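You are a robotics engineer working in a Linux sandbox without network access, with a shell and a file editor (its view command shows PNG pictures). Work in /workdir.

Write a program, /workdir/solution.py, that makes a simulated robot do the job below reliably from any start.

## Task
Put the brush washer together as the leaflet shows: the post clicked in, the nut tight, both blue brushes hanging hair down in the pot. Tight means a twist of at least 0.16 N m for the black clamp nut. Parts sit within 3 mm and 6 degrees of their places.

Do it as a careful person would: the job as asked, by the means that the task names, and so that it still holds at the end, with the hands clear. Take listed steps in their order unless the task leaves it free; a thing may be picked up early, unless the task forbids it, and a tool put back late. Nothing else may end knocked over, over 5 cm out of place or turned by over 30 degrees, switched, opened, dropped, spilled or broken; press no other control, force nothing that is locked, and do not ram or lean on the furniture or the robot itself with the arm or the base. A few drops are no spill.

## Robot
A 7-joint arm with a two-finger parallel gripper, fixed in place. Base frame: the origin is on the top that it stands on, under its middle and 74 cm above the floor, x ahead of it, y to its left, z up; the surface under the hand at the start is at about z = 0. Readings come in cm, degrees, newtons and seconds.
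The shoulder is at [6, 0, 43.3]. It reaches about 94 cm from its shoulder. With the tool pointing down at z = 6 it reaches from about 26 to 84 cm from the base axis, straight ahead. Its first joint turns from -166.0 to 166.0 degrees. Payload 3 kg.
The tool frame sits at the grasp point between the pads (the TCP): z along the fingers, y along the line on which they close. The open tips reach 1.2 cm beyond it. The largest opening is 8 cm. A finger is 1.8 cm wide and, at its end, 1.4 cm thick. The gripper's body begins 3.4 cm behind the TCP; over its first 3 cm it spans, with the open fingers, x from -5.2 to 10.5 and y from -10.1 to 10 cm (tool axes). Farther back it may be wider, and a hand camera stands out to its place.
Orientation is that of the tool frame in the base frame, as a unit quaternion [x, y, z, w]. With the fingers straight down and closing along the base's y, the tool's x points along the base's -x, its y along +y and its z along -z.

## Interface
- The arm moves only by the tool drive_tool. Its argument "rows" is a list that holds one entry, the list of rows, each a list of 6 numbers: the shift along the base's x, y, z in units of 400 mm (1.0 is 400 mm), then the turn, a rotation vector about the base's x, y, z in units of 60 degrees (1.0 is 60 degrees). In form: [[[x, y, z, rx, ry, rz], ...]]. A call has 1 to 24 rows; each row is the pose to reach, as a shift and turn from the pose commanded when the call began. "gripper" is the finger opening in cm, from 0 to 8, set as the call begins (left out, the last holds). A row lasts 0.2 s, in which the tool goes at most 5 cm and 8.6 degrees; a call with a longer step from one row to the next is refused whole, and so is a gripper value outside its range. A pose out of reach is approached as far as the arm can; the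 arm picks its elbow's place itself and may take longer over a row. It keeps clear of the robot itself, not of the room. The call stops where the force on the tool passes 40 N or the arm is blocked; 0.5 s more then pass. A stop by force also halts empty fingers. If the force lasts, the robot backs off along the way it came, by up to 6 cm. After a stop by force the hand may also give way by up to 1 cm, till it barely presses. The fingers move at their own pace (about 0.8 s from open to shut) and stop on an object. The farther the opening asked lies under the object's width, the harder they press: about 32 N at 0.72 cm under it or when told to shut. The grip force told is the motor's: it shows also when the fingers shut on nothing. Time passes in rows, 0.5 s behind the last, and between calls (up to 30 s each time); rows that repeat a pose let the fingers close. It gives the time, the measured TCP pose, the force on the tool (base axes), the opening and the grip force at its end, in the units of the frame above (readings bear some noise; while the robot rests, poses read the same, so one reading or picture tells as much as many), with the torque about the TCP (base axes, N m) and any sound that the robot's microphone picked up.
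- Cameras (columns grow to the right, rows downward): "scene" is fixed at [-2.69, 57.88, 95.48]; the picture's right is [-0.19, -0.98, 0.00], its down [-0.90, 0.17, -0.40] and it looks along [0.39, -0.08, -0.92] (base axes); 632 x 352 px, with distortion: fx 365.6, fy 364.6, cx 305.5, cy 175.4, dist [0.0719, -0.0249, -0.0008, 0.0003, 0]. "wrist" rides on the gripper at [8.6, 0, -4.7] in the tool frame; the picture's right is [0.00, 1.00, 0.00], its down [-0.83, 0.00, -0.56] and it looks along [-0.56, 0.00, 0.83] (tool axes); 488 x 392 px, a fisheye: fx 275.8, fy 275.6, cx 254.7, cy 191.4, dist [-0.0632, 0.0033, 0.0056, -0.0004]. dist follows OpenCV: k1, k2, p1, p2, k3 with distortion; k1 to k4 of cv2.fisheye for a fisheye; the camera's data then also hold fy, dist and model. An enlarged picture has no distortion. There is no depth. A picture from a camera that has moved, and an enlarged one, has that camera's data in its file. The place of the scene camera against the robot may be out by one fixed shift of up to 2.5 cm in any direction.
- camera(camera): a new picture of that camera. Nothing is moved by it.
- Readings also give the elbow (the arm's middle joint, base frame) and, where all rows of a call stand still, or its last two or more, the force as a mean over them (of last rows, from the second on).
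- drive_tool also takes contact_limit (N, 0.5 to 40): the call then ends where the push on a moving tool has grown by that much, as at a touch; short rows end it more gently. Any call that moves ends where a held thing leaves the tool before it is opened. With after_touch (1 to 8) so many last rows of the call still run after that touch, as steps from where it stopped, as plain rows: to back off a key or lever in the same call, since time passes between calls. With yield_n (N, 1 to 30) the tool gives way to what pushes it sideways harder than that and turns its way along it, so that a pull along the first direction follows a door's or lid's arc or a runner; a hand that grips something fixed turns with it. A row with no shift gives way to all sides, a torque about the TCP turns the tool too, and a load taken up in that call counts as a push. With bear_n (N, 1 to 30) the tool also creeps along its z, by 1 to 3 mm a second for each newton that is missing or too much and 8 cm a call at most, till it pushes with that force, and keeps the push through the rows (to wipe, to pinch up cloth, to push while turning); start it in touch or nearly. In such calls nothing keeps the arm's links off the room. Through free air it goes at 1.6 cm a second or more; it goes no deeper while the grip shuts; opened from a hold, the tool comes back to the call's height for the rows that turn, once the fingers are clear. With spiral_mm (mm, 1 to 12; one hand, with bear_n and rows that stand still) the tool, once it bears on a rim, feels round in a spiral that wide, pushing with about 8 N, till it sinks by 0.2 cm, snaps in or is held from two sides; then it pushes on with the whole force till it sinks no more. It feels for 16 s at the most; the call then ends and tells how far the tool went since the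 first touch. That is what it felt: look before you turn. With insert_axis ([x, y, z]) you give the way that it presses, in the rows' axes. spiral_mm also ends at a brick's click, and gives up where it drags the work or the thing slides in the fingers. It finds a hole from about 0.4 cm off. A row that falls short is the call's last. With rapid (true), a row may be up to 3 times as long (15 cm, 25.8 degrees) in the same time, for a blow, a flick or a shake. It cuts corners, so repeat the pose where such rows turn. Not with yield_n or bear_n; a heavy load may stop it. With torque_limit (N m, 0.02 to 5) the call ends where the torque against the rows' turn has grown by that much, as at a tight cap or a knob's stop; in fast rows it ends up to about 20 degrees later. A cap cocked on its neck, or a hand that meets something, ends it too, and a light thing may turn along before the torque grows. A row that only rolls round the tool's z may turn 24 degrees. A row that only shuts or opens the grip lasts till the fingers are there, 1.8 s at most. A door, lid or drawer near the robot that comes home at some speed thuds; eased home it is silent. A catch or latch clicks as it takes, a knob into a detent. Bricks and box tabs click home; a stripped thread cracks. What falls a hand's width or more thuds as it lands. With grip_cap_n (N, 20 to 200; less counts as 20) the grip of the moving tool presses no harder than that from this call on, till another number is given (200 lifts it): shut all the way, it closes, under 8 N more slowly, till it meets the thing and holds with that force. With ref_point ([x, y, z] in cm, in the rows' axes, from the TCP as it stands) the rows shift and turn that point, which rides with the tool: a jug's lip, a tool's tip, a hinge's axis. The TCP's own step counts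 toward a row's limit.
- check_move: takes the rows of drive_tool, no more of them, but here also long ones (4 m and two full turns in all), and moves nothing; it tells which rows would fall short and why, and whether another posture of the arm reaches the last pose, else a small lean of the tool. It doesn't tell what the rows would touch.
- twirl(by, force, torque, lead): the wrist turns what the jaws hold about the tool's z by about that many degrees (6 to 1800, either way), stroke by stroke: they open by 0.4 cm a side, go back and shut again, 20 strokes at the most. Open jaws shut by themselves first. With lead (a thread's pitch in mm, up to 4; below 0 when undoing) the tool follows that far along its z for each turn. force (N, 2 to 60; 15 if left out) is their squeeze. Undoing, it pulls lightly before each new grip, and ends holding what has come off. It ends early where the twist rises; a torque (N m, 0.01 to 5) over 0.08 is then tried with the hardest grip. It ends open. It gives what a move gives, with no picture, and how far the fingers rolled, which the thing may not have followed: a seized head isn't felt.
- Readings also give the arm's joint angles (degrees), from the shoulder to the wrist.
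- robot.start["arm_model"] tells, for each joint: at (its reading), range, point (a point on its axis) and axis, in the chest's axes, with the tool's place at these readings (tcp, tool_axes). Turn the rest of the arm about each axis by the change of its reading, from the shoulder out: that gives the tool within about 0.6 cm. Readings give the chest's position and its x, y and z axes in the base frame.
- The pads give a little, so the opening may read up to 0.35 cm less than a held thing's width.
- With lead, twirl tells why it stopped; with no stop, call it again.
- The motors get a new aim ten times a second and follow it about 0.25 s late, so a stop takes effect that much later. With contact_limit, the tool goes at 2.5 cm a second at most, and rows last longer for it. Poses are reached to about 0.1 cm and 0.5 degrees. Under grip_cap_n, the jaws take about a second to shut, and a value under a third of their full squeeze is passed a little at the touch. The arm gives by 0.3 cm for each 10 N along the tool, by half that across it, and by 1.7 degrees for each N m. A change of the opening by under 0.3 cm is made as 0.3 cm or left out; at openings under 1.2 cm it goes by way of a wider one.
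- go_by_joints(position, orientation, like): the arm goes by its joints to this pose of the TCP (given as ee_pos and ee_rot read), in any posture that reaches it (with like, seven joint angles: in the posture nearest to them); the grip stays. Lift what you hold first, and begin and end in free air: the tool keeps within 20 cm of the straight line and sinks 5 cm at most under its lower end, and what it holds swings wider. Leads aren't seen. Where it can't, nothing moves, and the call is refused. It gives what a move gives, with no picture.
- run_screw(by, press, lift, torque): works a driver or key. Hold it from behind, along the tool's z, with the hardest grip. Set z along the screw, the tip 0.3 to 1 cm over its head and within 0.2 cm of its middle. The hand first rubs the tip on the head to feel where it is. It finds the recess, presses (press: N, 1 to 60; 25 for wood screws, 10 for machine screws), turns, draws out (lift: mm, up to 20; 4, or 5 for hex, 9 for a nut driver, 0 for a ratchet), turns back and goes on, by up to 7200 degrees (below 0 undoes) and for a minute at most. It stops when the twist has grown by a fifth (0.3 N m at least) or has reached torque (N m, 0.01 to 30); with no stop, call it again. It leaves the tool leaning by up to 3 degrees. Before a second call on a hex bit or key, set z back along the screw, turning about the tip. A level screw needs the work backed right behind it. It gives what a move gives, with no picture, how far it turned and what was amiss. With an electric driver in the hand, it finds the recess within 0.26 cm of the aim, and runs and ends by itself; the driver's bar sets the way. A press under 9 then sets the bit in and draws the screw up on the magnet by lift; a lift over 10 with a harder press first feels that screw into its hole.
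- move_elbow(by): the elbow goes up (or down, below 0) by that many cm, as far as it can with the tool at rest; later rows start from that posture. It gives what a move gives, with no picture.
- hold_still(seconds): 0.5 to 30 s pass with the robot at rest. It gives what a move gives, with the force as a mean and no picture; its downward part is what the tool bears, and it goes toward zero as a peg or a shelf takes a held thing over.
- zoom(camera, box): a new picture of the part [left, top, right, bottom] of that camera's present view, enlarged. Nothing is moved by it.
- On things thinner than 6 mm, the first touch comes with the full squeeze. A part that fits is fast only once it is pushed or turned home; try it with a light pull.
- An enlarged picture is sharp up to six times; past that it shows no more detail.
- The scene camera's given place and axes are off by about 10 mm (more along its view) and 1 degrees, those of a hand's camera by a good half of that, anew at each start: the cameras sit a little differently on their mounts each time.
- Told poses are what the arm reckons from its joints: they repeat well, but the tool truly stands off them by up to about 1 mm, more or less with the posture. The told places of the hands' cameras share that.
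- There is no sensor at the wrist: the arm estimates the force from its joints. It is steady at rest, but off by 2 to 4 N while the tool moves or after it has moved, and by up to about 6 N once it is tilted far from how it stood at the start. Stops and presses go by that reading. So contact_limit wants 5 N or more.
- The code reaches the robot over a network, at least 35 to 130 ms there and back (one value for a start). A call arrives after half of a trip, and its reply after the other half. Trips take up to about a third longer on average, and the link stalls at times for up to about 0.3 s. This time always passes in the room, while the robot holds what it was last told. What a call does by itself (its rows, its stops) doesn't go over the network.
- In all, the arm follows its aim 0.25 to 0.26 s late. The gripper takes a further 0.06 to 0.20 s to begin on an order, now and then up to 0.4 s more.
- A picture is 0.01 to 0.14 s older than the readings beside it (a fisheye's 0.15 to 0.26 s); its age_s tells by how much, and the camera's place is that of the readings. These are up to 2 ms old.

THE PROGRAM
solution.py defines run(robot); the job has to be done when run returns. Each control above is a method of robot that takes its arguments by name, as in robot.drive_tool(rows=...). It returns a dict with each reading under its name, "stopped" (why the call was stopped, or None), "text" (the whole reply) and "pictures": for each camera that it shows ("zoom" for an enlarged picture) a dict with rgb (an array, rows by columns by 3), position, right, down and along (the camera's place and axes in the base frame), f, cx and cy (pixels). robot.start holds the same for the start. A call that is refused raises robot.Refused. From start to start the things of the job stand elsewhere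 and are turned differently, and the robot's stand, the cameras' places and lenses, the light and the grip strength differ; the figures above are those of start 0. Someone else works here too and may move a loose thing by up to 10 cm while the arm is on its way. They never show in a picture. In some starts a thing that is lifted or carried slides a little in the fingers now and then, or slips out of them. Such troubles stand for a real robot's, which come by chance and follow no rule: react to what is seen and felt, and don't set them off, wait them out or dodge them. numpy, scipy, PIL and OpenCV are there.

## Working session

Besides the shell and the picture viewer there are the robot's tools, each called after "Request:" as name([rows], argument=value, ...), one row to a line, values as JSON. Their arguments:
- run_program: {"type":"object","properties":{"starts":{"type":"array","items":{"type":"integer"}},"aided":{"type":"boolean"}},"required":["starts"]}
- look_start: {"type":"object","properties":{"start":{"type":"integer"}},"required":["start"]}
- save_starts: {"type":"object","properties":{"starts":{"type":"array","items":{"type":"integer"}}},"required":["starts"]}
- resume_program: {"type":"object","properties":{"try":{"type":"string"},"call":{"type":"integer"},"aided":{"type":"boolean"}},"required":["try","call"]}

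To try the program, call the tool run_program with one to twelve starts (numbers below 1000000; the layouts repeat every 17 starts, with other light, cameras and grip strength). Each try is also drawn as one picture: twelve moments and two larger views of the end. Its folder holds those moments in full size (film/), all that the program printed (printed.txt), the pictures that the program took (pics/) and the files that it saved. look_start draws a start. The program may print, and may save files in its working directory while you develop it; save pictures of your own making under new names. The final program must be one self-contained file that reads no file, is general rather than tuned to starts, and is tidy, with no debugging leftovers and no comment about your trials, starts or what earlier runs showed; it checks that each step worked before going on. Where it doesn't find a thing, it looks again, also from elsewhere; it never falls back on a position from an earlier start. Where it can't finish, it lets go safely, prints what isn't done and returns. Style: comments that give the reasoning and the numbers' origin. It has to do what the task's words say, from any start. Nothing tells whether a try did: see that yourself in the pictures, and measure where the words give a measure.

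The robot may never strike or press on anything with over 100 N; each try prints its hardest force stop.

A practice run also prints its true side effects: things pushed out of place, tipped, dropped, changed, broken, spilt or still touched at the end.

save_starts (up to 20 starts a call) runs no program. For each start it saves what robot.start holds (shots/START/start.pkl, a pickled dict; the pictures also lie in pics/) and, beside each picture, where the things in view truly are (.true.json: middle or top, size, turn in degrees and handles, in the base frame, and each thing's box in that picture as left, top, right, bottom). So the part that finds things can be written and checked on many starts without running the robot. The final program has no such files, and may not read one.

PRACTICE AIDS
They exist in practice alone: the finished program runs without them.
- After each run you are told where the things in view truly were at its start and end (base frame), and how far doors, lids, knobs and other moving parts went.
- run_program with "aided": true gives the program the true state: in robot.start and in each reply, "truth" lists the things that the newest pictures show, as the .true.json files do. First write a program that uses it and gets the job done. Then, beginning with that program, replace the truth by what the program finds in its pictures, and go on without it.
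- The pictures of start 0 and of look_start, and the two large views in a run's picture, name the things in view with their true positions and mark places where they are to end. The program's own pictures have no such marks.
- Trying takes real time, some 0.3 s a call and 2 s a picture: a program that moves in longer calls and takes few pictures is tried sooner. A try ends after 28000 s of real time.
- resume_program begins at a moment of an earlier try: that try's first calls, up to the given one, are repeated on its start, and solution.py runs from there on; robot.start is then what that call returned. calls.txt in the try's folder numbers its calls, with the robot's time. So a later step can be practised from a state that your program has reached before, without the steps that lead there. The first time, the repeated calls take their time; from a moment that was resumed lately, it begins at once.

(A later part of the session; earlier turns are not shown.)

```bash
cd /workdir && python ev.py 045_start611 300-550 | cut -c1-150 | head -80; cat src/60_survey.py
```

```text
# 045_start611 table -0.07
304 v111 foot 0.87 [-0.08 -0.03 -0.01 0.0 -0.0 0.23]  F(0.10 -0.11 0.02)
304 v111 try nut 0.65 [0.0 0.01 0.08 0.03 0.0 -0.01] 
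304 v111 examine nut 0.65 [0.0 0.01 0.08 0.03 0.0 -0.01] 
317 v117 foot 0.87 [-0.02 -0.01 -0.01 -0.0 -0.0 -0.24]  F(0.12 -0.13 -0.22)
317 v117 try hanger 0.83 [0.01 0.03 0.1 0.01 0.04 -0.98] 
317 v117 examine hanger 0.83 [0.01 0.03 0.1 0.01 0.04 -0.98] 
317 v117 askew -0.98 0.04 
317 v117 == brush 1 0 
317 v117 plan brush 1 [] [] 
317 v117 plan brush 1 [1.6] [[0.0 0.15 1.6 69.28 69.28 -69.28]] 
324 v119 sight brush 1 0.82 [-0.07 0.05 -0.13 -0.02 -0.32 -0.0] 
328 v120 near brush 1 0.74 0.83 [0.0 0.11 -0.04 -0.01 0.09 0.0] 
330 v120 width brush 1 1.26 [-1.07 -1.54 -1.14]  H(-0.11 -0.00 -0.10) t90
332 v121 bias 0.84 [-0.01 -0.0 -0.06 -0.0 0.07 0.12]  H(-0.11 -0.00 -0.10) t90
335 v122 hold brush 1 0.84 0.84 1.26 [-0.02 0.0 0.01 -0.0 -0.17 -0.0]  H(-0.12 -0.01 -0.12) t90
339 v123 hold brush 1 0.84 0.84 1.26 [-0.0 -0.0 -0.0 0.0 -0.04 -0.02]  H(-0.09 -0.01 -0.07) t90
342 v124 hold brush 1 0.84 0.84 1.26 [-0.0 -0.0 -0.0 0.0 -0.01 -0.03]  H(-0.03 -0.06 -0.13) t90
343 v125 foot 0.85 [0.05 -0.17 0.06 0.0 0.0 -0.14]  H(-0.03 -0.06 -0.13) t90 F(0.28 -0.06 -0.36)
347 v125 lower True 0.55 [0.06 0.01 -0.55 0.14 -0.08 -0.02] [-1.  -1.2 -0.2]  H(-0.15 -0.04 -0.06) t90 F(0.28 -0.06 -0.36)
349 v126 hold brush 1 0.84 0.82 1.26 [-0.01 0.0 0.01 -0.0 -0.12 0.01]  H(-0.07 0.01 -0.07) t90
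350 v127 foot 0.66 [-0.12 -0.28 0.08 -0.0 0.0 -0.73]  F(0.57 -0.15 -1.09)
350 v127 miss brush 1 0.06 0.55 
352 v127 plan brush 1 [4.4] [[0.0 0.93 1.6 87.26 87.26 -55.59]] 
357 v129 sight brush 1 0.85 [-0.25 0.03 0.04 0.0 -0.84 -0.0] 
361 v130 near brush 1 0.9 0.82 [0.0 0.1 0.01 0.02 -0.01 0.0] 
363 v130 width brush 1 1.3 [ 0.05  0.41 -0.85]  H(-0.16 -0.04 -0.12) t90
365 v131 bias 0.82 [0.02 0.0 -0.03 0.05 0.43 -0.22]  H(-0.15 -0.05 -0.11) t90
368 v132 hold brush 1 0.82 0.87 1.3 [-0.01 -0.01 0.01 0.0 0.44 0.03]  H(-0.18 -0.02 -0.17) t90
368 v132 vantage -5.7 [ 6.  4. -7.] 49.5  H(-0.18 -0.02 -0.17) t90
374 v133 hold brush 1 0.82 0.75 1.3 [-0.01 -0.01 0.01 -0.07 0.26 0.19]  H(-0.19 0.08 -0.16) t0
375 v134 foot 0.42 [-0.28 0.15 0.1 -0.0 -0.0 -2.26]  H(-0.19 0.08 -0.16) t0 F(0.57 -0.15 -1.09)
380 v135 hold brush 1 0.82 0.77 1.3 [-0.01 -0.01 0.02 -0.08 0.33 0.21]  H(-0.14 0.00 -0.14) t0
383 v136 hold brush 1 0.82 0.73 1.3 [-0.01 -0.01 0.01 -0.09 0.34 0.22]  H(-0.19 0.07 -0.11) t0
385 v136 lower True 8.56 [-7.75 0.06 -3.63 -0.55 0.06 0.32] [-0.1  0.7  4.5]  H(-0.14 0.10 -0.13) t0 F(0.57 -0.15 -1.09)
387 v137 hold brush 1 0.82 0.8 1.3 [-0.01 -0.01 0.01 -0.07 0.39 0.19]  H(-0.14 0.10 -0.14) t0
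388 v138 foot 0.3 [-0.02 0.22 -0.04 0.0 -0.0 -0.04]  H(-0.14 0.10 -0.14) t0 F(0.57 -0.15 -1.09)
388 v138 setback the washer is not where it was  H(-0.14 0.10 -0.14) t0
388 v138 == brush 1 1  H(-0.14 0.10 -0.14) t0
391 v139 hold brush 1 0.82 0.78 1.3 [-0.01 -0.01 0.01 -0.09 0.28 0.24]  H(-0.17 0.06 -0.15) t0
391 v139 vantage -5.7 [ 6.  4. -7.] 49.5  H(-0.17 0.06 -0.15) t0
394 v140 hold brush 1 0.82 0.8 1.3 [-0.01 -0.01 0.01 -0.09 0.31 0.26]  H(-0.16 0.06 -0.11) t0
395 v141 foot 0.46 [-0.29 0.15 0.11 -0.0 -0.0 -2.22]  H(-0.16 0.06 -0.11) t0 F(0.57 -0.15 -1.09)
400 v142 hold brush 1 0.82 0.76 1.3 [-0.02 -0.01 0.01 -0.11 0.46 0.28]  H(-0.16 0.08 -0.09) t0
403 v143 hold brush 1 0.82 0.78 1.3 [-0.01 -0.01 0.01 -0.1 0.36 0.27]  H(-0.14 0.13 -0.17) t0
405 v143 lower True 8.56 [-7.73 0.01 -3.69 0.04 0.19 0.06] [-2.3  0.3  4. ]  H(-0.11 0.04 -0.19) t0 F(0.57 -0.15 -1.09)
407 v144 hold brush 1 0.82 0.75 1.3 [-0.02 -0.01 0.02 -0.08 0.39 0.21]  H(-0.13 0.12 -0.16) t0
408 v145 foot 0.28 [-0.02 0.2 -0.06 0.0 -0.0 -0.2]  H(-0.13 0.12 -0.16) t0 F(0.57 -0.15 -1.09)
408 v145 setback the washer is not where it was  H(-0.13 0.12 -0.16) t0
408 v145 == brush 1 2  H(-0.13 0.12 -0.16) t0
411 v146 hold brush 1 0.82 0.76 1.3 [-0.01 -0.01 0.0 -0.08 0.32 0.24]  H(-0.19 0.05 -0.14) t0
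411 v146 vantage -5.7 [ 6.  4. -7.] 49.5  H(-0.19 0.05 -0.14) t0
414 v147 hold brush 1 0.82 0.79 1.3 [-0.01 -0.01 0.01 -0.1 0.29 0.26]  H(-0.21 0.06 -0.11) t0
415 v148 foot 0.47 [-0.28 0.16 0.1 -0.0 -0.0 -2.18]  H(-0.21 0.06 -0.11) t0 F(0.57 -0.15 -1.09)
420 v149 hold brush 1 0.82 0.78 1.3 [-0.02 -0.01 0.01 -0.11 0.32 0.28]  H(-0.11 0.04 -0.11) t0
423 v150 hold brush 1 0.82 0.74 1.3 [-0.01 -0.01 0.01 -0.11 0.27 0.28]  H(-0.16 0.07 -0.14) t0
425 v150 lower True 8.56 [-7.77 -0.01 -3.6 -0.34 -0.01 -0.3] [-0.9 -0.3  4.1]  H(-0.12 0.05 -0.18) t0 F(0.57 -0.15 -1.09)
427 v151 hold brush 1 0.82 0.78 1.3 [-0.01 -0.01 0.01 -0.07 0.34 0.18]  H(-0.13 0.15 -0.15) t0
428 v152 foot 0.3 [-0.07 0.2 -0.07 0.0 -0.0 0.09]  H(-0.13 0.15 -0.15) t0 F(0.57 -0.15 -1.09)
428 v152 setback the washer is not where it was  H(-0.13 0.15 -0.15) t0
428 v152 == brush 1 3  H(-0.13 0.15 -0.15) t0
431 v153 hold brush 1 0.82 0.81 1.3 [-0.01 -0.01 0.0 -0.08 0.24 0.24]  H(-0.14 0.02 -0.16) t0
436 v154 hold brush 1 0.82 0.86 1.3 [-0.01 -0.01 0.0 -0.07 0.37 0.19]  H(-0.15 -0.02 -0.06) t90
439 v155 hold brush 1 0.82 0.85 1.3 [-0.01 -0.01 0.01 -0.07 0.4 0.19]  H(-0.12 -0.07 -0.12) t90
440 v156 foot 0.89 [0.09 0.19 0.01 -0.0 0.0 0.38]  H(-0.12 -0.07 -0.12) t90 F(0.37 -0.07 -0.70)
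444 v156 lower True -0.0 [0.02 -0.04 0.01 0.02 0.05 0.09] [-1.4  1.3  0.1]  H(-0.13 -0.07 -0.12) t90 F(0.37 -0.07 -0.70)
446 v157 hold brush 1 0.82 0.85 1.3 [-0.0 0.0 -0.0 -0.12 0.15 0.24] 
446 v157 miss brush 1 0.04 0.0 
466 v162 foot 0.86 [0.03 0.23 -0.05 -0.0 -0.0 0.4]  F(0.13 -0.07 -0.30)
481 v168 try brush 1 0.9 [0.24 -0.03 -0.1 -0.01 -0.2 -0.0] 
481 v168 examine brush 1 0.9 [0.24 -0.03 -0.1 -0.01 -0.2 -0.0] 
481 v168 plan brush 1 [4.8] [[-0.0 0.75 1.6 80.18 -80.18 61.52]] 
488 v170 sight brush 1 0.87 [-0.01 0.05 0.01 0.04 0.02 -0.0] 
493 v172 near brush 1 0.87 0.83 [-0.0 0.06 0.04 -0.04 0.02 -0.0] 
495 v172 width brush 1 1.26 [-1.25 -1.26 -0.35]  H(0.08 0.03 -0.16) t90
498 v174 bias 0.76 [-0.03 -0.01 -0.02 0.04 0.61 0.25]  H(0.10 0.04 -0.16) t89
502 v176 hold brush 1 0.76 0.79 1.26 [0.14 0.0 -0.14 0.02 0.8 0.11]  H(0.21 0.09 -0.21) t88
502 v176 slip brush 1 [0.14 0.0 -0.14 0.02 0.8 0.11]  H(0.21 0.09 -0.21) t88
502 v176 vantage -6.5 [4. 6. 0.] 55.5  H(0.21 0.09 -0.21) t88
507 v178 hold brush 1 0.76 0.77 1.26 [0.05 -0.01 -0.02 0.03 0.15 0.03]  H(0.30 -0.07 -0.22) t1
# ---------------------------------------------------------------- the survey

# The least likeness at which a thing counts as found from high up; the plainest things come first.
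LIKENESS = {"hanger": 0.35, "block": 0.33, "brush 1": 0.15, "brush 2": 0.15, "pot": 0.35, "nut": 0.3, "sieve": 0.2}
# A thing shows about 0.7 of its edges where it is, 0.4 a few mm off, and 0.1 where it is absent.
SURE, LIKELY, DOUBTFUL = 0.7, 0.55, 0.33
# How far a pose is expected to be off: of a thing that rests on something level, and of any other.
LEVEL, ASKEW = (0.2, 0.2, 0.04, 0.1, 0.1, 2), (0.2, 0.2, 0.2, 3, 3, 3)
LEFTMOST = 100.0                         # further round, the camera's pole is in the hand's way
IN_SIGHT = 20.0                          # so many cm of the washer's edges tell its place to about 1 mm


class Survey:
    """Finds the things on the table, and keeps the world up to date."""

    def __init__(self, arm, eye, world):
        self.arm, self.eye, self.world = arm, eye, world
        self.shoulder = arm.planner.shoulder
        self.mounted = {"foot": ITSELF}  # the assembled parts' poses in the foot's frame
        self.ground = []                 # points that are known to lie on the table
        self.at_first = None             # the scene from high up, before anything was touched

    # ---- from high up

    def azimuth(self, pose):
        x, y, _ = pose[:3, 3] - self.shoulder
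        return np.degrees(np.arctan2(y, x))

    def high_up(self, azimuth):
        """The hand's pose near the robot from which its camera overlooks the table in that direction."""
        return shift(*self.shoulder[:2], 50) @ turn(z=azimuth) @ shift(34) @ fingers_down(180, 15)

    def overlook(self, azimuth, *offsets):
        """Views from high up, in those of the directions that the arm can turn to."""
        views = []
        for direction in dict.fromkeys(min(azimuth + offset, LEFTMOST) for offset in offsets):
            if self.arm.go([self.high_up(direction)]) is not None:
                if self.arm.opening < WIDE_OPEN:
                    self.arm.grip(WIDE_OPEN)         # so that what lies straight ahead shows between the fingers
                views.append(self.eye.look())
        return views

    def begin(self):
        """Finds the foot, the leaflet and the wall, calibrates the camera, and then finds the parts."""
        arm, world = self.arm, self.world
        world["unknown"] = ITSELF
        if not arm.line(raised(arm.aim, max(45 - arm.aim[2, 3], 0))):
            raise Setback("the hand was stopped on its way up")
        views, ahead = [], self.azimuth(arm.pose)
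        for offset in (0, 45, -45, 90, -90, 135, -135):
            views += self.overlook(ahead, offset)
            foot = self.find_foot(views, (0, 0), 100)
            if foot is not None:
                break
        else:
            raise Setback("the foot was not found")
        ahead = self.azimuth(foot)
        views += self.overlook(ahead, 30, -30, 0)
        foot = self.find_foot(views, (0, 0), 100)
        if foot is None:
            raise Setback("the foot was not found again")
        self.set_foot(foot)
        for offset in (60, -60, 90, -90):
            if self.find_leaflet(views):
                break
            views += self.overlook(ahead, offset)
        self.at_first = Scene(views, {})

        top = carry(foot, FOOT_TOP * UP)
        for yaw, lean, distance in ((180, 0, 23), (270, -15, 24), (90, 0, 27), (0, 15, 25), (180, -20, 26)):
            stations = [self.eye.facing(top, ahead + yaw + more, lean, distance + back, max(15, lean + 10))
                        for more in (0, -20, 20, -40) for back in (0, 5)]
            if arm.go(stations) is not None:
                views.append(self.eye.look())
        mount, foot, share = calibrate(views, foot, world)
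        say("calibrate", round(share, 2))
        if share < SURE:
            raise Setback("the camera could not be calibrated on the foot")
        self.eye.mount[:], world.table = mount, foot[2, 3]
        self.set_foot(foot)
        self.find_leaflet(views)
        self.find_parts(views)
        self.ground = [np.r_[pose[:2, 3], world.table] for pose in world.but("robot", "leaflet").values()]

    def find_foot(self, views, middle, reach):
        screens = {name: self.world[name] for name in ("robot", "leaflet") if name in self.world}
        scene = Scene(views, screens | self.arm.carried)
        foot, score = scene.search(self.mounted, ITSELF, self.world, middle, reach, 1.0)
        return foot if score > 0.3 else None

    def find_leaflet(self, views):
        page, score = Scene(views, {}).search({"page": ITSELF}, PAGE_SLOPE, self.world, (0, 0), 130, 1.0)
        if score < 0.2:
            return False
        self.world["leaflet"] = page @ LEAFLET_OF_PAGE
        # The wall stands a hand's width behind the leaflet and meets the table in a dark line.
        stand, line = page @ inverse(PAGE_SLOPE), Looks({"skirting": ITSELF}, 60 * UP)
        wall, score = Scene(views, self.world.but()).polish(line, [stand @ shift(y=31)], 1.5,
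                                                            np.array([0, 6, 0, 0, 0, 8]), stand[:3, :3])
        self.world["wall"] = wall if score > 0.25 else stand @ shift(y=24)
        return True

    def find_parts(self, views):
        """Finds the parts that still lie as they were laid out; for missing ones it looks from further sides.

        Gives the likeliest pose of each, also of those that it doesn't believe in."""
        world, before, guesses = self.world, dict(self.world), {}
        loose = [name for name in LIKENESS if name not in self.mounted]
        in_block = "post" not in self.mounted
        for offsets in ((15, -15), (50, -50), ()):
            for name in loose + ["post"] * in_block:
                world.pop(name, None)
            # Each thing found hides its pixels from the searches that follow.
            for name in loose:
                resting = ON_REST if kind(name) == "brush" else ITSELF
                pose, score = Scene(views, world.but()).search({name: ITSELF}, resting, world, world["foot"][:2, 3], 60)
                if pose is None:
                    continue
                guesses[name] = pose
                # What shows where it stood before needs less proof.
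                stayed = any(kind(other) == kind(name) and gap(pose, at) < 1 for other, at in before.items())
                if score > LIKENESS[name] / (1 + stayed):
                    world[name] = pose
                    if name == "block" and in_block:
                        world["post"] = raised(pose, BLOCK_TOP)
            if all(name in world for name in loose):
                break
            views = views + self.overlook(self.azimuth(world["foot"]), *offsets)
        if "rest" not in world and "brush 1" in world and "brush 2" in world:
            middle = (world["brush 1"] + world["brush 2"])[:3] @ (0, 0, 0.3, 0.5)
            world["rest"] = shift(*middle[:2], world.table) @ turn(z=heading(world["brush 1"]))
        world.pop("unknown", None)
        return guesses

    # ---- the washer, which is light and shifts when it is touched

    def washer_at(self, foot):
        return {name: foot @ at for name, at in self.mounted.items()}

    def set_foot(self, foot):
        self.world.update(self.washer_at(foot))

    def on_washer(self, pose):
        return bool(SOLIDS["foot"][0].beside(carry(inverse(self.world["foot"]), pose[:3, 3])) < 0)

    def landmarks(self, doubted=None):
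        """What the washer is measured by: the foot, and the hanger if that is clamped to it and not in doubt."""
        names = ("foot", "hanger") if "nut" in self.mounted else ("foot",)
        return {name: self.mounted[name] for name in names if name != doubted}

    def washer_in_sight(self, tool):
        return self.eye.would_see(tool, {name: self.world[name] for name in self.landmarks()}, self.world.but())

    def track(self, views, doubted=None):
        """Measures the washer anew; False if the pictures don't show it."""
        world, parts = self.world, self.landmarks(doubted)

        def measured(foot):
            things = world.but() | self.washer_at(foot) | self.arm.carried
            # Its edges lie a little differently in each light, which a small freedom in height takes up.
            return measure(views, parts, foot, (0.15, 0.15, 0.05, 1e-3, 1e-3, 0.7),
                           {name: pose for name, pose in things.items() if name not in parts},
                           reach=0.5, rivals=nudges(x=(-0.3, 0, 0.3), about_z=(-3, 0, 3)))

        foot, share = measured(world["foot"])
        if share < LIKELY and (elsewhere := self.find_foot(views, world["foot"][:2, 3], 20)) is not None:
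            foot, share = likelier((foot, share), measured(elsewhere))
        say("foot", round(share, 2), ps(inverse(world["foot"]) @ foot))
        # A small shift is believed only if it is well borne out.
        if share > (LIKELY if gap(foot, world["foot"]) < 1 else (LIKELY + DOUBTFUL) / 2):
            self.set_foot(shift(*foot[:2, 3], world.table) @ turn(z=heading(foot)))
        return share > DOUBTFUL

    # ---- single parts, from near by

    def follow(self, parts, expected, views):
        """Measures things where they are expected or, if they don't show well there, where they were moved to."""
        others = self.world.but(*parts)

        def measured(pose):
            return measure(views, parts, pose, LEVEL, others, rivals=NEARER_OR_FARTHER)

        kept = measured(expected)
        if kept[1] > SURE:
            return kept
        resting = shift(*-expected[:2, 3], -self.world.table) @ expected
        found, _ = Scene(views, others).search(parts, resting, self.world, expected[:2, 3], 14)
        return kept if found is None else likelier(kept, measured(found))

    def walk_round(self, name):
        """Pictures of a part from three sides, if possible slanting by 35 degrees, which tells heights well."""
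        pose, yaws, views = self.world[name], ANY_SPIN, []
        for _ in range(3):
            ways = list(itertools.product(yaws, (-20, 0), (24, 30)))
            choice = self.arm.go([self.eye.facing(middle_of(name, pose), *way) for way in ways],
                                 [0.2 * lean + 0.1 * distance for _, lean, distance in ways])
            if choice is None:
                break
            views += self.eye.closer(self.eye.look(), {name: ITSELF}, pose, self.world.but(name))
            yaws = [yaw for yaw in yaws if np.cos(np.radians(yaw - ways[choice][0])) < 0.1]
        return views

    def lying_about(self, name, views, *areas):
        """The part's likeliest poses, lying any way on a thing, or on the table within the areas (middle, reach)."""
        world = self.world
        levels = [(Scene(views, world.but(name), self.at_first), 0.0, areas)]
        for support in world.but(name).keys() & SUPPORTS:
            height = carry(world[support], bodies(support)[0].top * UP)[2] - world.table
            levels.append((Scene(views, world.but(name, "foot", support), self.at_first), height,
                           [(world[support][:2, 3], 10)]))
        found = [scene.search({name: ITSELF}, raised(resting, height), world, *area)
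                 for scene, height, areas in levels for area in areas for resting in rests(name)]
        return [pose for pose, score in sorted(found, key=lambda each: -each[1]) if score > 0.05]

    def which_way_up(self, views, nut):
        """A fallen nut's head fits nearly as well the wrong way up, but the nut then floats or sinks in."""
        def measured(pose):
            pose, share = measure(views, {"nut": ITSELF}, pose, LEVEL, self.world.but("nut"))
            # It measures up to 0.2 above what it truly lies on.
            above = self.world.distance(load_of({"nut": pose})[:, :3], ("nut", "pot", "sieve")).min()
            return pose, share - 0.5 * max(-above, 0, above - 0.2)

        return likeliest(measured(nut @ way) for way in (ITSELF, shift(z=NUT_BOSS + NUT_TOP) @ turn(y=180)))

    def examine(self, name, guess, again=True):
        """Measures a part from all round the place where it is thought to be; gives the share of it that shows."""
        world, parts = self.world, {name: ITSELF}
        world[name], before = guess, world["foot"]
        views = self.walk_round(name)
        if not views:
            return 0.0
        if self.on_washer(guess) and self.track(views, name):
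            guess = world["foot"] @ inverse(before) @ guess
        others = world.but(name)

        def measured(pose, spread, rivals=()):
            found = measure(views, parts, pose, spread, others, rivals=rivals)
            return self.which_way_up(views, found[0]) if name == "nut" and pose[2, 3] < POST_SHOULDER else found

        best = likelier(measured(guess, LEVEL, nudges(x=(-0.4, 0, 0.4), y=(-0.4, 0, 0.4))),
                        measured(guess, ASKEW, nudges(z=(0.35, 0.7))))
        say("try", name, round(best[1], 2), ps(inverse(guess) @ best[0]))
        if best[1] < LIKELY:
            for pose in [guess] + self.lying_about(name, views, (guess[:2, 3], 10))[:3]:
                leaning = Scene(views, world.but(name, *SUPPORTS)).tumble(parts, pose)
                best = likelier(best, likelier(measured(pose, LEVEL), measured(leaning, ASKEW)))
                say("try", name, round(best[1], 2), ps(inverse(guess) @ best[0]))
        if name == "post" and tilt(best[0]) > 45:
            # Lying, it fits nearly as well end for end, or slid along itself.
            ends = ITSELF, shift(z=POST_SHOULDER) @ turn(y=180)
            best = likeliest(measured(best[0] @ end @ shift(z=slide), LEVEL)
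                             for end in ends for slide in np.arange(-6, 6.1, 0.5))
        say("examine", name, round(best[1], 2), ps(inverse(guess) @ best[0]))
        world[name] = best[0]
        # What was only glimpsed at the side of the pictures is walked round in its turn.
        if again and best[1] > DOUBTFUL and apart(name, best[0], guess) > 5:
            return self.examine(name, best[0], again=False)
        return best[1]

    def locate(self, name, last, seat):
        """Looks the table over anew, and then closely at each place where the part may have ended up."""
        world = self.world
        near_seat, known = self.on_washer(last), world.get(name)
        # Each time from slightly other sides, since the fingers hide a piece of each picture.
        aside = self.arm.planner.random.uniform(-12, 12)
        views = self.overlook(self.azimuth(last) + aside, 10, -10)
        views += self.overlook(self.azimuth(world["foot"]) + aside, 30, 0, -30)
        if not views or not self.track(views):
            raise Setback("the washer was not found again")
        laid_out = self.find_parts(views).get(name)
        fallen = self.lying_about(name, views, (last[:2, 3], 25), (world["foot"][:2, 3], 60))
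        guesses = [world["foot"] @ seat if near_seat else None, known, world.get(name), *fallen, laid_out]
        guesses = [guess for guess in guesses if guess is not None]
        best = None, (LIKELY + DOUBTFUL) / 2
        for i, guess in enumerate(guesses):
            if best[1] < LIKELY and all(apart(name, guess, earlier) > 3 for earlier in guesses[:i]):
                share = self.examine(name, guess)
                best = likeliest([best, (world[name], share)])
        world.pop(name, None)
        if best[0] is None:
            raise Setback(f"the {name} was not found")
        world[name] = best[0]
```

```bash
cd /workdir && cat src/30_arm.py; sed -n 1,60p src/10_parts.py
```

```text
# ---------------------------------------------------------------- moving

class Arm:
    """Moves the robot and keeps track of its last readings and of the pose last commanded."""

    def __init__(self, robot, planner):
        self.robot, self.planner = robot, planner
        self.opening = WIDE_OPEN
        self.held = {}                   # the held part's pose in the tool frame, by its name
        self.heard = ""
        self.note(robot.start)
        self.aim = self.pose

    def note(self, reply):
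        self.reply = reply
        self.pose = shift(*reply["ee_pos"])
        self.pose[:3, :3] = Rotation.from_quat(reply["ee_rot"]).as_matrix()
        self.joints = np.radians(reply["joint angles"])
        self.width = reply["width"]
        self.force = np.array(reply.get("mean force", reply["wrist_force"]))
        self.heard += " " + str(reply.get("heard", ""))
        # The thinnest grip, on the pot's wall, still reads 0.3 cm.
        if self.held and (self.width < 0.15 or "left the tool" in str(reply["stopped"])):
            self.aim = self.pose
            raise Setback(f"the {self.held.popitem()[0]} slipped out of the fingers")
        return reply

    def holding(self, tool):
        """Where the held part is, by its name, if the tool is at that pose."""
        return {name: tool @ hold for name, hold in self.held.items()}

    @property
    def carried(self):
        return self.holding(self.pose)

    @property
    def load(self):
        return load_of(self.held)

    def rows_to(self, goal, fractions):
        move = (goal[:3, 3] - self.aim[:3, 3]) / 40
        spin = np.degrees(rotation_vectors(goal[:3, :3] @ self.aim[:3, :3].T)) / 60
        return [[(np.r_[move, spin] * fraction).tolist() for fraction in fractions]]

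    def line(self, goal, step=3.0, rest=0, **options):
        """Goes straight to the pose, step cm a row, and rests there; False if it was stopped."""
        while True:
            angle = np.degrees(np.linalg.norm(rotation_vectors(goal[:3, :3] @ self.aim[:3, :3].T)))
            count = max(int(np.ceil(max(gap(goal, self.aim) / step, angle / 6))), 1)
            now = min(count, 24 - rest)
            fractions = [(i + 1) / count for i in range(now)] + [1.0] * (rest if now == count else 0)
            rows = self.rows_to(goal, fractions)
            if self.note(self.robot.drive_tool(rows=rows, **options))["stopped"]:
                self.aim = self.pose
                return False
            if now == count:
                self.aim = goal
                return True
            last = np.array(rows[0][-1])
            position = self.aim[:3, 3] + 40 * last[:3]
            self.aim = turn(*(60 * last[3:])) @ self.aim
            self.aim[:3, 3] = position

    def wobble(self, goal, radius):
        """Goes to the pose in three level circles round the straight way, as one feels for a tight fit."""
        steps = np.arange(1, 25)
        rows = np.array(self.rows_to(goal, steps / 24))
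        rows[0, :-1, :2] += radius / 40 * np.c_[np.cos(steps * np.pi / 4), np.sin(steps * np.pi / 4)][:-1]
        stopped = self.note(self.robot.drive_tool(rows=rows.tolist(), contact_limit=15))["stopped"]
        self.aim = self.pose if stopped else goal

    def grip(self, opening):
        self.opening = opening
        self.note(self.robot.drive_tool(rows=[[[0.0] * 6]], gripper=opening))

    def travel(self, goal, posture):
        """Goes to the pose, in that posture, by a path that keeps clear of everything known."""
        route = self.planner.path(self.joints, posture, np.r_[HAND_BALLS, finger_balls(self.width), self.load])
        # Short legs keep the robot's own joint motion near the one that was checked.
        legs = np.concatenate([np.linspace(a, b, int(np.abs((b - a) * (1, 1, 1, 1, 1, 1, 0.5)).max() / 0.8) + 2)[1:]
                               for a, b in zip(route, route[1:])])
        poses = self.planner.forward(legs)[0]
        poses[-1] = goal
        for pose, joints in zip(poses, legs):
            try:
                reply = self.robot.go_by_joints(
                    position=pose[:3, 3].tolist(), like=np.degrees(joints).tolist(),
                    orientation=Rotation.from_matrix(pose[:3, :3]).as_quat().tolist())
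            except self.robot.Refused as refusal:
                raise NoWay(f"the arm refused its way ({refusal})")
            self.note(reply)
            self.aim = self.pose if reply["stopped"] else pose
            if reply["stopped"] or gap(self.pose, pose) > 1:
                raise Setback(f"the arm was stopped on its way ({reply['stopped']})")

    def go(self, stations, drawbacks=0.0):
        """Travels to the best of the poses; tells which, or None if none can be reached."""
        if not len(stations):
            return None
        costs, postures = self.planner.rate([[pose] for pose in stations], self.joints, self.width, load=self.load)
        for choice in np.argsort(costs + drawbacks)[:min(np.isfinite(costs).sum(), 4)]:
            with suppress(NoWay):
                self.travel(stations[choice], postures[choice])
                return choice
        return None


# ---------------------------------------------------------------- shapes

def beyond(a, b):
    """Signed distance from a corner, given the signed distances from its two square faces."""
    return np.hypot(np.maximum(a, 0), np.maximum(b, 0)) + np.minimum(np.maximum(a, b), 0)


def along_lines(lines, spacing):
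    """Points spread along straight lines, and the lines' direction at each."""
    points, ways = [], []
    for a, b in np.array(lines, float):
        count = int(np.clip(np.linalg.norm(b - a) / spacing, 1, 40))
        points.append(a + (b - a) * ((np.arange(count)[:, None] + 1) / (count + 1)))
        ways.append(np.tile(unit(b - a), (count, 1)))
    return np.concatenate(points), np.concatenate(ways)


class Prism:
    """An upright convex solid between two heights.  One of no height is a hole's rim on a face."""

    def __init__(self, outline, bottom, top, colour=None):
        self.corners, self.bottom, self.top, self.colour = np.array(outline, float), bottom, top, colour
        normals = unit((np.roll(self.corners, -1, 0) - self.corners)[:, ::-1] * (1, -1))
        self.normals = np.r_[np.c_[normals, np.zeros(len(normals))], [UP, -UP]]
        self.offsets = np.r_[(normals * self.corners).sum(1), top, -bottom]

    def beside(self, points):
        return (points @ self.normals[:-2].T - self.offsets[:-2]).max(-1)

    def distance(self, points):
        return beyond(self.beside(points), np.maximum(self.bottom - points[..., 2], points[..., 2] - self.top))

    def edges(self, eye, spacing):
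        rims = [np.c_[self.corners, np.full(len(self.corners), z)] for z in sorted({self.bottom, self.top})]
        lines = [line for rim in rims for line in zip(rim, np.roll(rim, -1, 0))]
        return along_lines(lines + (list(zip(*rims)) if len(rims) > 1 else []), spacing)

    def hides(self, points, eye):
        """Whether the line from each point to the eye passes through it, not just along its skin."""
        slope = (eye - points) @ self.normals.T + 1e-9
        crossing = (self.offsets - 0.02 - points @ self.normals.T) / slope
        return np.where(slope < 0, crossing, 0).max(1).clip(0) < np.where(slope > 0, crossing, 1).min(1).clip(max=1)


def box(half_x, half_y, bottom, top, colour=None, x=0.0, y=0.0):
    return Prism([(x + a * half_x, y + b * half_y) for a, b in ((-1, -1), (1, -1), (1, 1), (-1, 1))],
                 bottom, top, colour)


class Rod(Prism):
    """A round upright solid.  One that runs on smoothly to a given radius at its top shows no rims."""

    def __init__(self, radius, bottom, top, colour=None, x=0.0, y=0.0, to=None):
        self.centre, self.radii = np.array([x, y, 0.0]), (radius, to or radius)
        self.smooth = to is not None
        super().__init__(self.ring(np.arange(16) * np.pi / 8, min(self.radii), 0)[:, :2], bottom, top, colour)

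    def ring(self, angles, radius, z):
        return self.centre + np.c_[radius * np.cos(angles), radius * np.sin(angles), np.full(len(angles), z)]
```

```bash
cd /workdir && cat dev_v.py; cat vm.py; sed -n 1,188p src/40_see.py
```

```text
import pickle,glob,sys
for f in sorted(glob.glob('/workdir/src/*.py')): exec(compile(open(f).read(),f,'exec'))
from show import sheet
np.set_printoptions(precision=3,suppress=True,linewidth=200)
RM=Rotation.from_matrix(np.c_[[0,1,0],[-.8273,0,-.5617],[-.5617,0,.8273]]).as_matrix()
M0=shift(8.58,0,-4.75); M0[:3,:3]=RM
def views_of(L,mount):
    out=[]; last=None
    for n,p,r in L:
        if p['rgb'].shape[1]!=488: out.append(None); continue
        if 'dist' in p or last is None or np.abs(last[:3,3]-r['ee_pos']).max()>0.02:
            last=shift(*r['ee_pos']); last[:3,:3]=Rotation.from_matrix(np.c_[p['right'],p['down'],p['along']]).as_matrix()@RM.T
        out.append(View(p,last,mount,r['width']))
    return out
def draw(v,poses,things={},k=1.5,hand=False,im=None,col=(255,0,255)):
    if im is None: im=cv2.resize(v.picture['rgb'],None,fx=k,fy=k,interpolation=cv2.INTER_CUBIC)
    P=[carry(pose,v.outline(n,pose,{**things,**poses})[0]) for n,pose in poses.items()]
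    if hand: P+=[carry(v.tool,s.edges(UP,.15)[0]) for s in v.hand]
    if P:
      for u in v.pixels(np.concatenate(P)):
        if np.abs(u).max()<5000: cv2.circle(im,tuple(int(round(a)) for a in ((u+.5)*k-.5)*8),7,col,-1,cv2.LINE_AA,3)
    return im
def load(r): return pickle.load(open(glob.glob(f'/workdir/runs/{r}*')[0]+'/log.pkl','rb'))
def ps(P): return np.r_[P[:3,3],np.degrees(rotation_vectors(P[:3,:3]))].round(3)
class Lazy:
    def __init__(s,R): s.R=R; s.c={}
    def __len__(s): return len(s.R.views)
    def __getitem__(s,i):
        if i not in s.c:
            p,t,w,h=s.R.views[i]
            if p['rgb'].ndim<3: p={**p,'rgb':cv2.imdecode(p['rgb'],1)}
            s.c[i]=View(p,t,s.R.mount,w)
        return s.c[i]
class Run:
    def __init__(s,r):
        d=load(r); s.__dict__.update(d); s.V=Lazy(s)
        s.w=World(); s.w.update(s.world); s.w.table=s.table
# vm.py RUN scale cols ids : draws each measure made on those views in its own colour
import sys; sys.path.insert(0,'.')
from dev_v import *
R=Run(sys.argv[1]); ims=[]; k=float(sys.argv[2]); cols=int(sys.argv[3])
for a in sys.argv[4:]:
    i=int(a); v=R.V[i]; s=k*488/v.size[0]; im=cv2.resize(v.picture['rgb'],None,fx=s,fy=s,interpolation=cv2.INTER_CUBIC); j=0
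    for e in R.log:
        if e[0]=='measure' and i in e[1] and 'foot' not in e[2]:
            c=[(255,0,255),(0,255,0),(255,255,0)][j%3]; j+=1
            im=draw(v,{n:e[8][0]@at for n,at in e[2].items()},e[5],s,im=im,col=c); cv2.putText(im,'%.2f'%e[8][1],(5,20+20*j),0,.6,c,2)
    cv2.putText(im,str(i),(5,20),0,.6,(255,0,255),2); ims.append(im[:int(k*488)])
sheet(ims,'tmp/a.png',cols)
# ---------------------------------------------------------------- pictures

def nudge(x):
    """The small change of pose given as a shift and a rotation vector."""
    return shift(*x[:3]) @ turn(*x[3:6])


def hand_solids(width):
    """What the hand hides from its own camera, in the tool frame: pads, their holders and the body."""
    fingers = [box(half_x, (outer - inner) / 2, back, front, y=side * (width + inner + outer) / 2)
               for side in (-1, 1)
               for half_x, inner, outer, back, front in ((1.0, -0.05, 1.5, -1.3, 1.3), (1.1, 0.5, 3.0, -3.4, -0.6))]
    return fingers + [box(1.5, 10.2, -12, -3.55)]


def colours_of(rgb):
    """Maps, 0 to 1, of how well each pixel has the colours of the parts.  The bare table counts as white."""
    rgb = cv2.GaussianBlur(rgb.astype(np.float32), (0, 0), 0.7)
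    least = rgb.min(2)
    low, high = np.percentile(least, (70, 95))
    red, green, blue = np.moveaxis(rgb / np.maximum(rgb[(least >= low) & (least <= high)].mean(0), 1), 2, 0)
    light = (red + green + blue) / 3 + 0.02
    warm, yellow = (red - green) / light, (green - blue) / light

    def ramp(values, none, full):
        return np.clip((values - none) / (full - none), 0, 1)

    # The limits lie between what the parts, and the floor and furniture, showed under many lights.
    return {"green": ramp(warm, -0.02, -0.15) * ramp(yellow, -0.25, -0.1), "red": ramp(warm, 0.35, 0.7),
            "blue": ramp(yellow, -0.1, -0.35), "wood": ramp(yellow, 0.1, 0.17) * ramp(warm, 0.6, 0.35) * (warm > 0),
            "black": ramp(light, 0.6, 0.35) * ramp(np.hypot(warm, yellow), 0.4, 0.2),
            "brown": ramp(warm, 0.08, 0.25), "grey": ramp(np.hypot(warm, yellow), 0.25, 0.12)}


class View:
    """A picture of the hand camera, with the tool's pose and what the hand hid at that time."""

    def __init__(self, picture, tool, mount, width):
        self.picture, self.tool, self.mount, self.width = picture, tool, mount, width
        self.size = np.array(picture["rgb"].shape[1::-1])
        self.fisheye = "dist" in picture     # an enlargement has no distortion
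        self.hand = hand_solids(width)

    @cached_property
    def image(self):
        # The square root evens out the grain between dark and bright.
        return cv2.GaussianBlur(np.sqrt(self.picture["rgb"].astype(np.float32) / 255), (0, 0), 0.7)

    @cached_property
    def colours(self):
        return colours_of(self.picture["rgb"])

    @property
    def camera(self):
        return self.tool @ self.mount

    def project(self, points):
        """Pixels of points in the camera's frame."""
        lens = self.picture
        if not self.fisheye:
            return lens["f"] * points[..., :2] / np.maximum(points[..., 2:], 0.1) + (lens["cx"], lens["cy"])
        side = np.hypot(points[..., 0], points[..., 1]) + 1e-9
        angle = np.arctan2(side, points[..., 2])
        bent = angle * np.polyval([*lens["dist"][::-1], 1], angle ** 2) / side
        # The fisheye counts from the corner of its first pixel, the arrays from that pixel's middle.
        return points[..., :2] * bent[..., None] * (lens["f"], lens["fy"]) + (lens["cx"] - 0.5, lens["cy"] - 0.5)

    def pixels(self, points):
        return self.project(carry(inverse(self.camera), points))

    def covers(self, pixels):
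        """Whether pixels lie in the picture, and off the fisheye's dark corners."""
        inside = ((pixels > 3) & (pixels < self.size - 4)).all(-1)
        if self.fisheye:
            inside &= np.linalg.norm(pixels - (self.picture["cx"], self.picture["cy"]), axis=-1) < FISHEYE_RIM
        return inside

    def shows(self, points, things):
        """Whether points are in the picture and not behind the hand or one of the things."""
        seen = self.covers(self.pixels(points))
        screens = [(self.tool, self.hand)] + [(pose, bodies(name)) for name, pose in things.items()]
        for pose, solids in screens:
            back = inverse(pose)
            local, eye = carry(back, points), carry(back, self.camera[:3, 3])
            for solid in solids:
                seen &= ~solid.hides(local, eye)
        return seen

    def open_to(self, things):
        """The map of a fisheye's pixels that neither the hand nor one of the things covers."""
        lens = self.picture
        columns, rows = (np.linspace(1, side - 2, side // 3) for side in self.size)
        bent = (np.stack(np.meshgrid(columns, rows), -1).reshape(-1, 2) - (lens["cx"], lens["cy"])) / lens["f"]
        angle = wanted = np.linalg.norm(bent, axis=1, keepdims=True)
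        for _ in range(6):
            angle = wanted / np.polyval([*lens["dist"][::-1], 1], angle ** 2)
        far = carry(self.camera, 300 * np.c_[np.sin(angle) * unit(bent), np.cos(angle)])
        mask = self.shows(far, things).reshape(len(rows), len(columns)).astype(np.uint8)
        return cv2.erode(cv2.resize(mask, tuple(self.size), interpolation=cv2.INTER_NEAREST), np.ones((5, 5)))

    def edge_map(self, blur):
        """For each pixel the edge near it, as a vector of twice its angle, about 1 long if it is clear."""
        down, right = (slope - cv2.GaussianBlur(slope, (0, 0), 4) for slope in np.gradient(self.image, axis=(0, 1)))
        xx, xy, yy = (right * right).sum(2), (right * down).sum(2), (down * down).sum(2)
        doubled = np.stack([xx - yy, 2 * xy], -1) / (xx + yy + FAINT ** 2)[..., None]
        return cv2.GaussianBlur(doubled, (0, 0), blur) * np.hypot(1, 0.6 * blur)

    def outline(self, name, pose, things, spacing=None):
        """The edges of a thing that should show: points and directions, in its own frame."""
        eye = carry(inverse(pose), self.camera[:3, 3])
        spacing = spacing or 5 * np.linalg.norm(eye) / self.picture["f"]      # five pixels
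        points, ways = (np.concatenate(each) for each in
                        zip(*(solid.edges(eye, spacing) for solid in SOLIDS[kind(name)])))
        seen = self.shows(carry(pose, points), {**things, name: pose})
        return points[seen], ways[seen]

    def across(self, points, ways):
        """Pixels of edge points given in the camera's frame, and the directions square to the edges."""
        pixels = self.project(points)
        return pixels, unit(self.project(points + 0.02 * ways) - pixels)[..., ::-1] * (-1, 1)

    def seek(self, pixels, normals, reach):
        """Offsets along the normals to the best edge within reach pixels, and that edge's contrast."""
        steps = np.linspace(-1, 1, 25) * (reach + 1)
        stride = steps[1] - steps[0]
        spots = (pixels[:, None, None] + normals[:, None, None] * steps[:, None, None]
                 + normals[:, None, None, ::-1] * (-1, 1) * np.arange(-2, 3)[:, None]).astype(np.float32)
        spots = spots.reshape(len(pixels), -1, 2)
        profile = cv2.remap(self.image, spots, None, cv2.INTER_LINEAR, borderMode=cv2.BORDER_REPLICATE)
        profile = profile.reshape(len(pixels), len(steps), 5, 3).mean(2)
        slope = np.linalg.norm(np.gradient(profile, axis=1), axis=2) / min(stride, 1)
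        before, here, after = slope[:, :-2], slope[:, 1:-1], slope[:, 2:]
        # Of several edges a near one is preferred, unless it is much fainter.
        merit = ((here >= before) & (here > after)) * here * np.exp(-2 * (steps[1:-1] / reach) ** 2)
        best = np.arange(len(pixels)), merit.argmax(1)
        fine = 0.5 * (before - after)[best] / np.minimum((before - 2 * here + after)[best], -1e-9)
        return steps[1:-1][best[1]] + stride * fine.clip(-1, 1), here[best] * (merit[best] > 0)


FISHEYE_RIM = 255                        # pixels from the middle
CROWD = 25                               # edge points of one direction that count in full
FAINT = 0.012                            # an edge's least slope per pixel, about twice the grain's


def fit(views, place, spread, reach, things):
    """Finds the unknowns that lay the edges of things on those in the pictures.

    place(x, view) gives the things' poses by name, and the camera's pose.  The unknowns are expected
    within spread of zero, the edges within reach cm of where they then lie.  Also gives the share of
    the edges that were found."""
    spread = np.array(spread, float)
    x = np.zeros(len(spread))
    outlines = [{name: view.outline(name, pose, {**things, **poses}) for name, pose in poses.items()}
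                for view in views for poses in [place(x, view)[0]]]
    used = [(view, outline) for view, outline in zip(views, outlines) if sum(len(p) for p, _ in outline.values()) > 5]
    if not used:
        return x, 0.0

    def seen(x, view, outline):
        poses, camera = place(x * spread, view)
        frames = {name: inverse(camera) @ pose for name, pose in poses.items()}
        return (np.concatenate([carry(frames[name], points) for name, (points, _) in outline.items()]),
                np.concatenate([ways @ frames[name][:3, :3].T for name, (_, ways) in outline.items()]))

    for scale in reach * 0.62 ** np.arange(8):
        normal, pull, found, total = np.eye(len(x)), -x, 0, 0
        for view, outline in used:
            points, ways = seen(x, view, outline)
            pixels, normals = view.across(points, ways)
            per_cm = view.picture["f"] / np.median(np.linalg.norm(points, axis=1))
            span = max(scale * per_cm, 2.0)
            offsets, contrast = view.seek(pixels, normals, span)
            slopes = np.stack([((view.project(seen(x + 0.01 * step, view, outline)[0]) - pixels) * normals).sum(1)
                               for step in np.eye(len(x))], 1) / 0.01
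            # Edges that run alike tell much the same, so those of a rare direction are worth more.
            worth = np.minimum(CROWD / ((normals @ normals.T) ** 32).sum(1), 1)
            # Neighbouring points err alike, so each counts as good to a pixel or to 0.2 mm only.
            error = max(1.0, 0.02 * per_cm, span / 3)
            weights = worth * np.clip(contrast / FAINT - 0.7, 0, 2) / 2 / (1 + (2 * offsets / error) ** 2) / error ** 2
            normal += slopes.T @ (slopes * weights[:, None])
            pull += slopes.T @ (offsets * weights)
            found += worth @ ((contrast > FAINT) & (np.abs(offsets) < max(1.0, 0.03 * per_cm)))
            total += worth.sum()
        x = x + np.linalg.solve(normal, pull)
    # A handful of points proves little, however well they fit.
    return x * spread, found / (total + 10)
```

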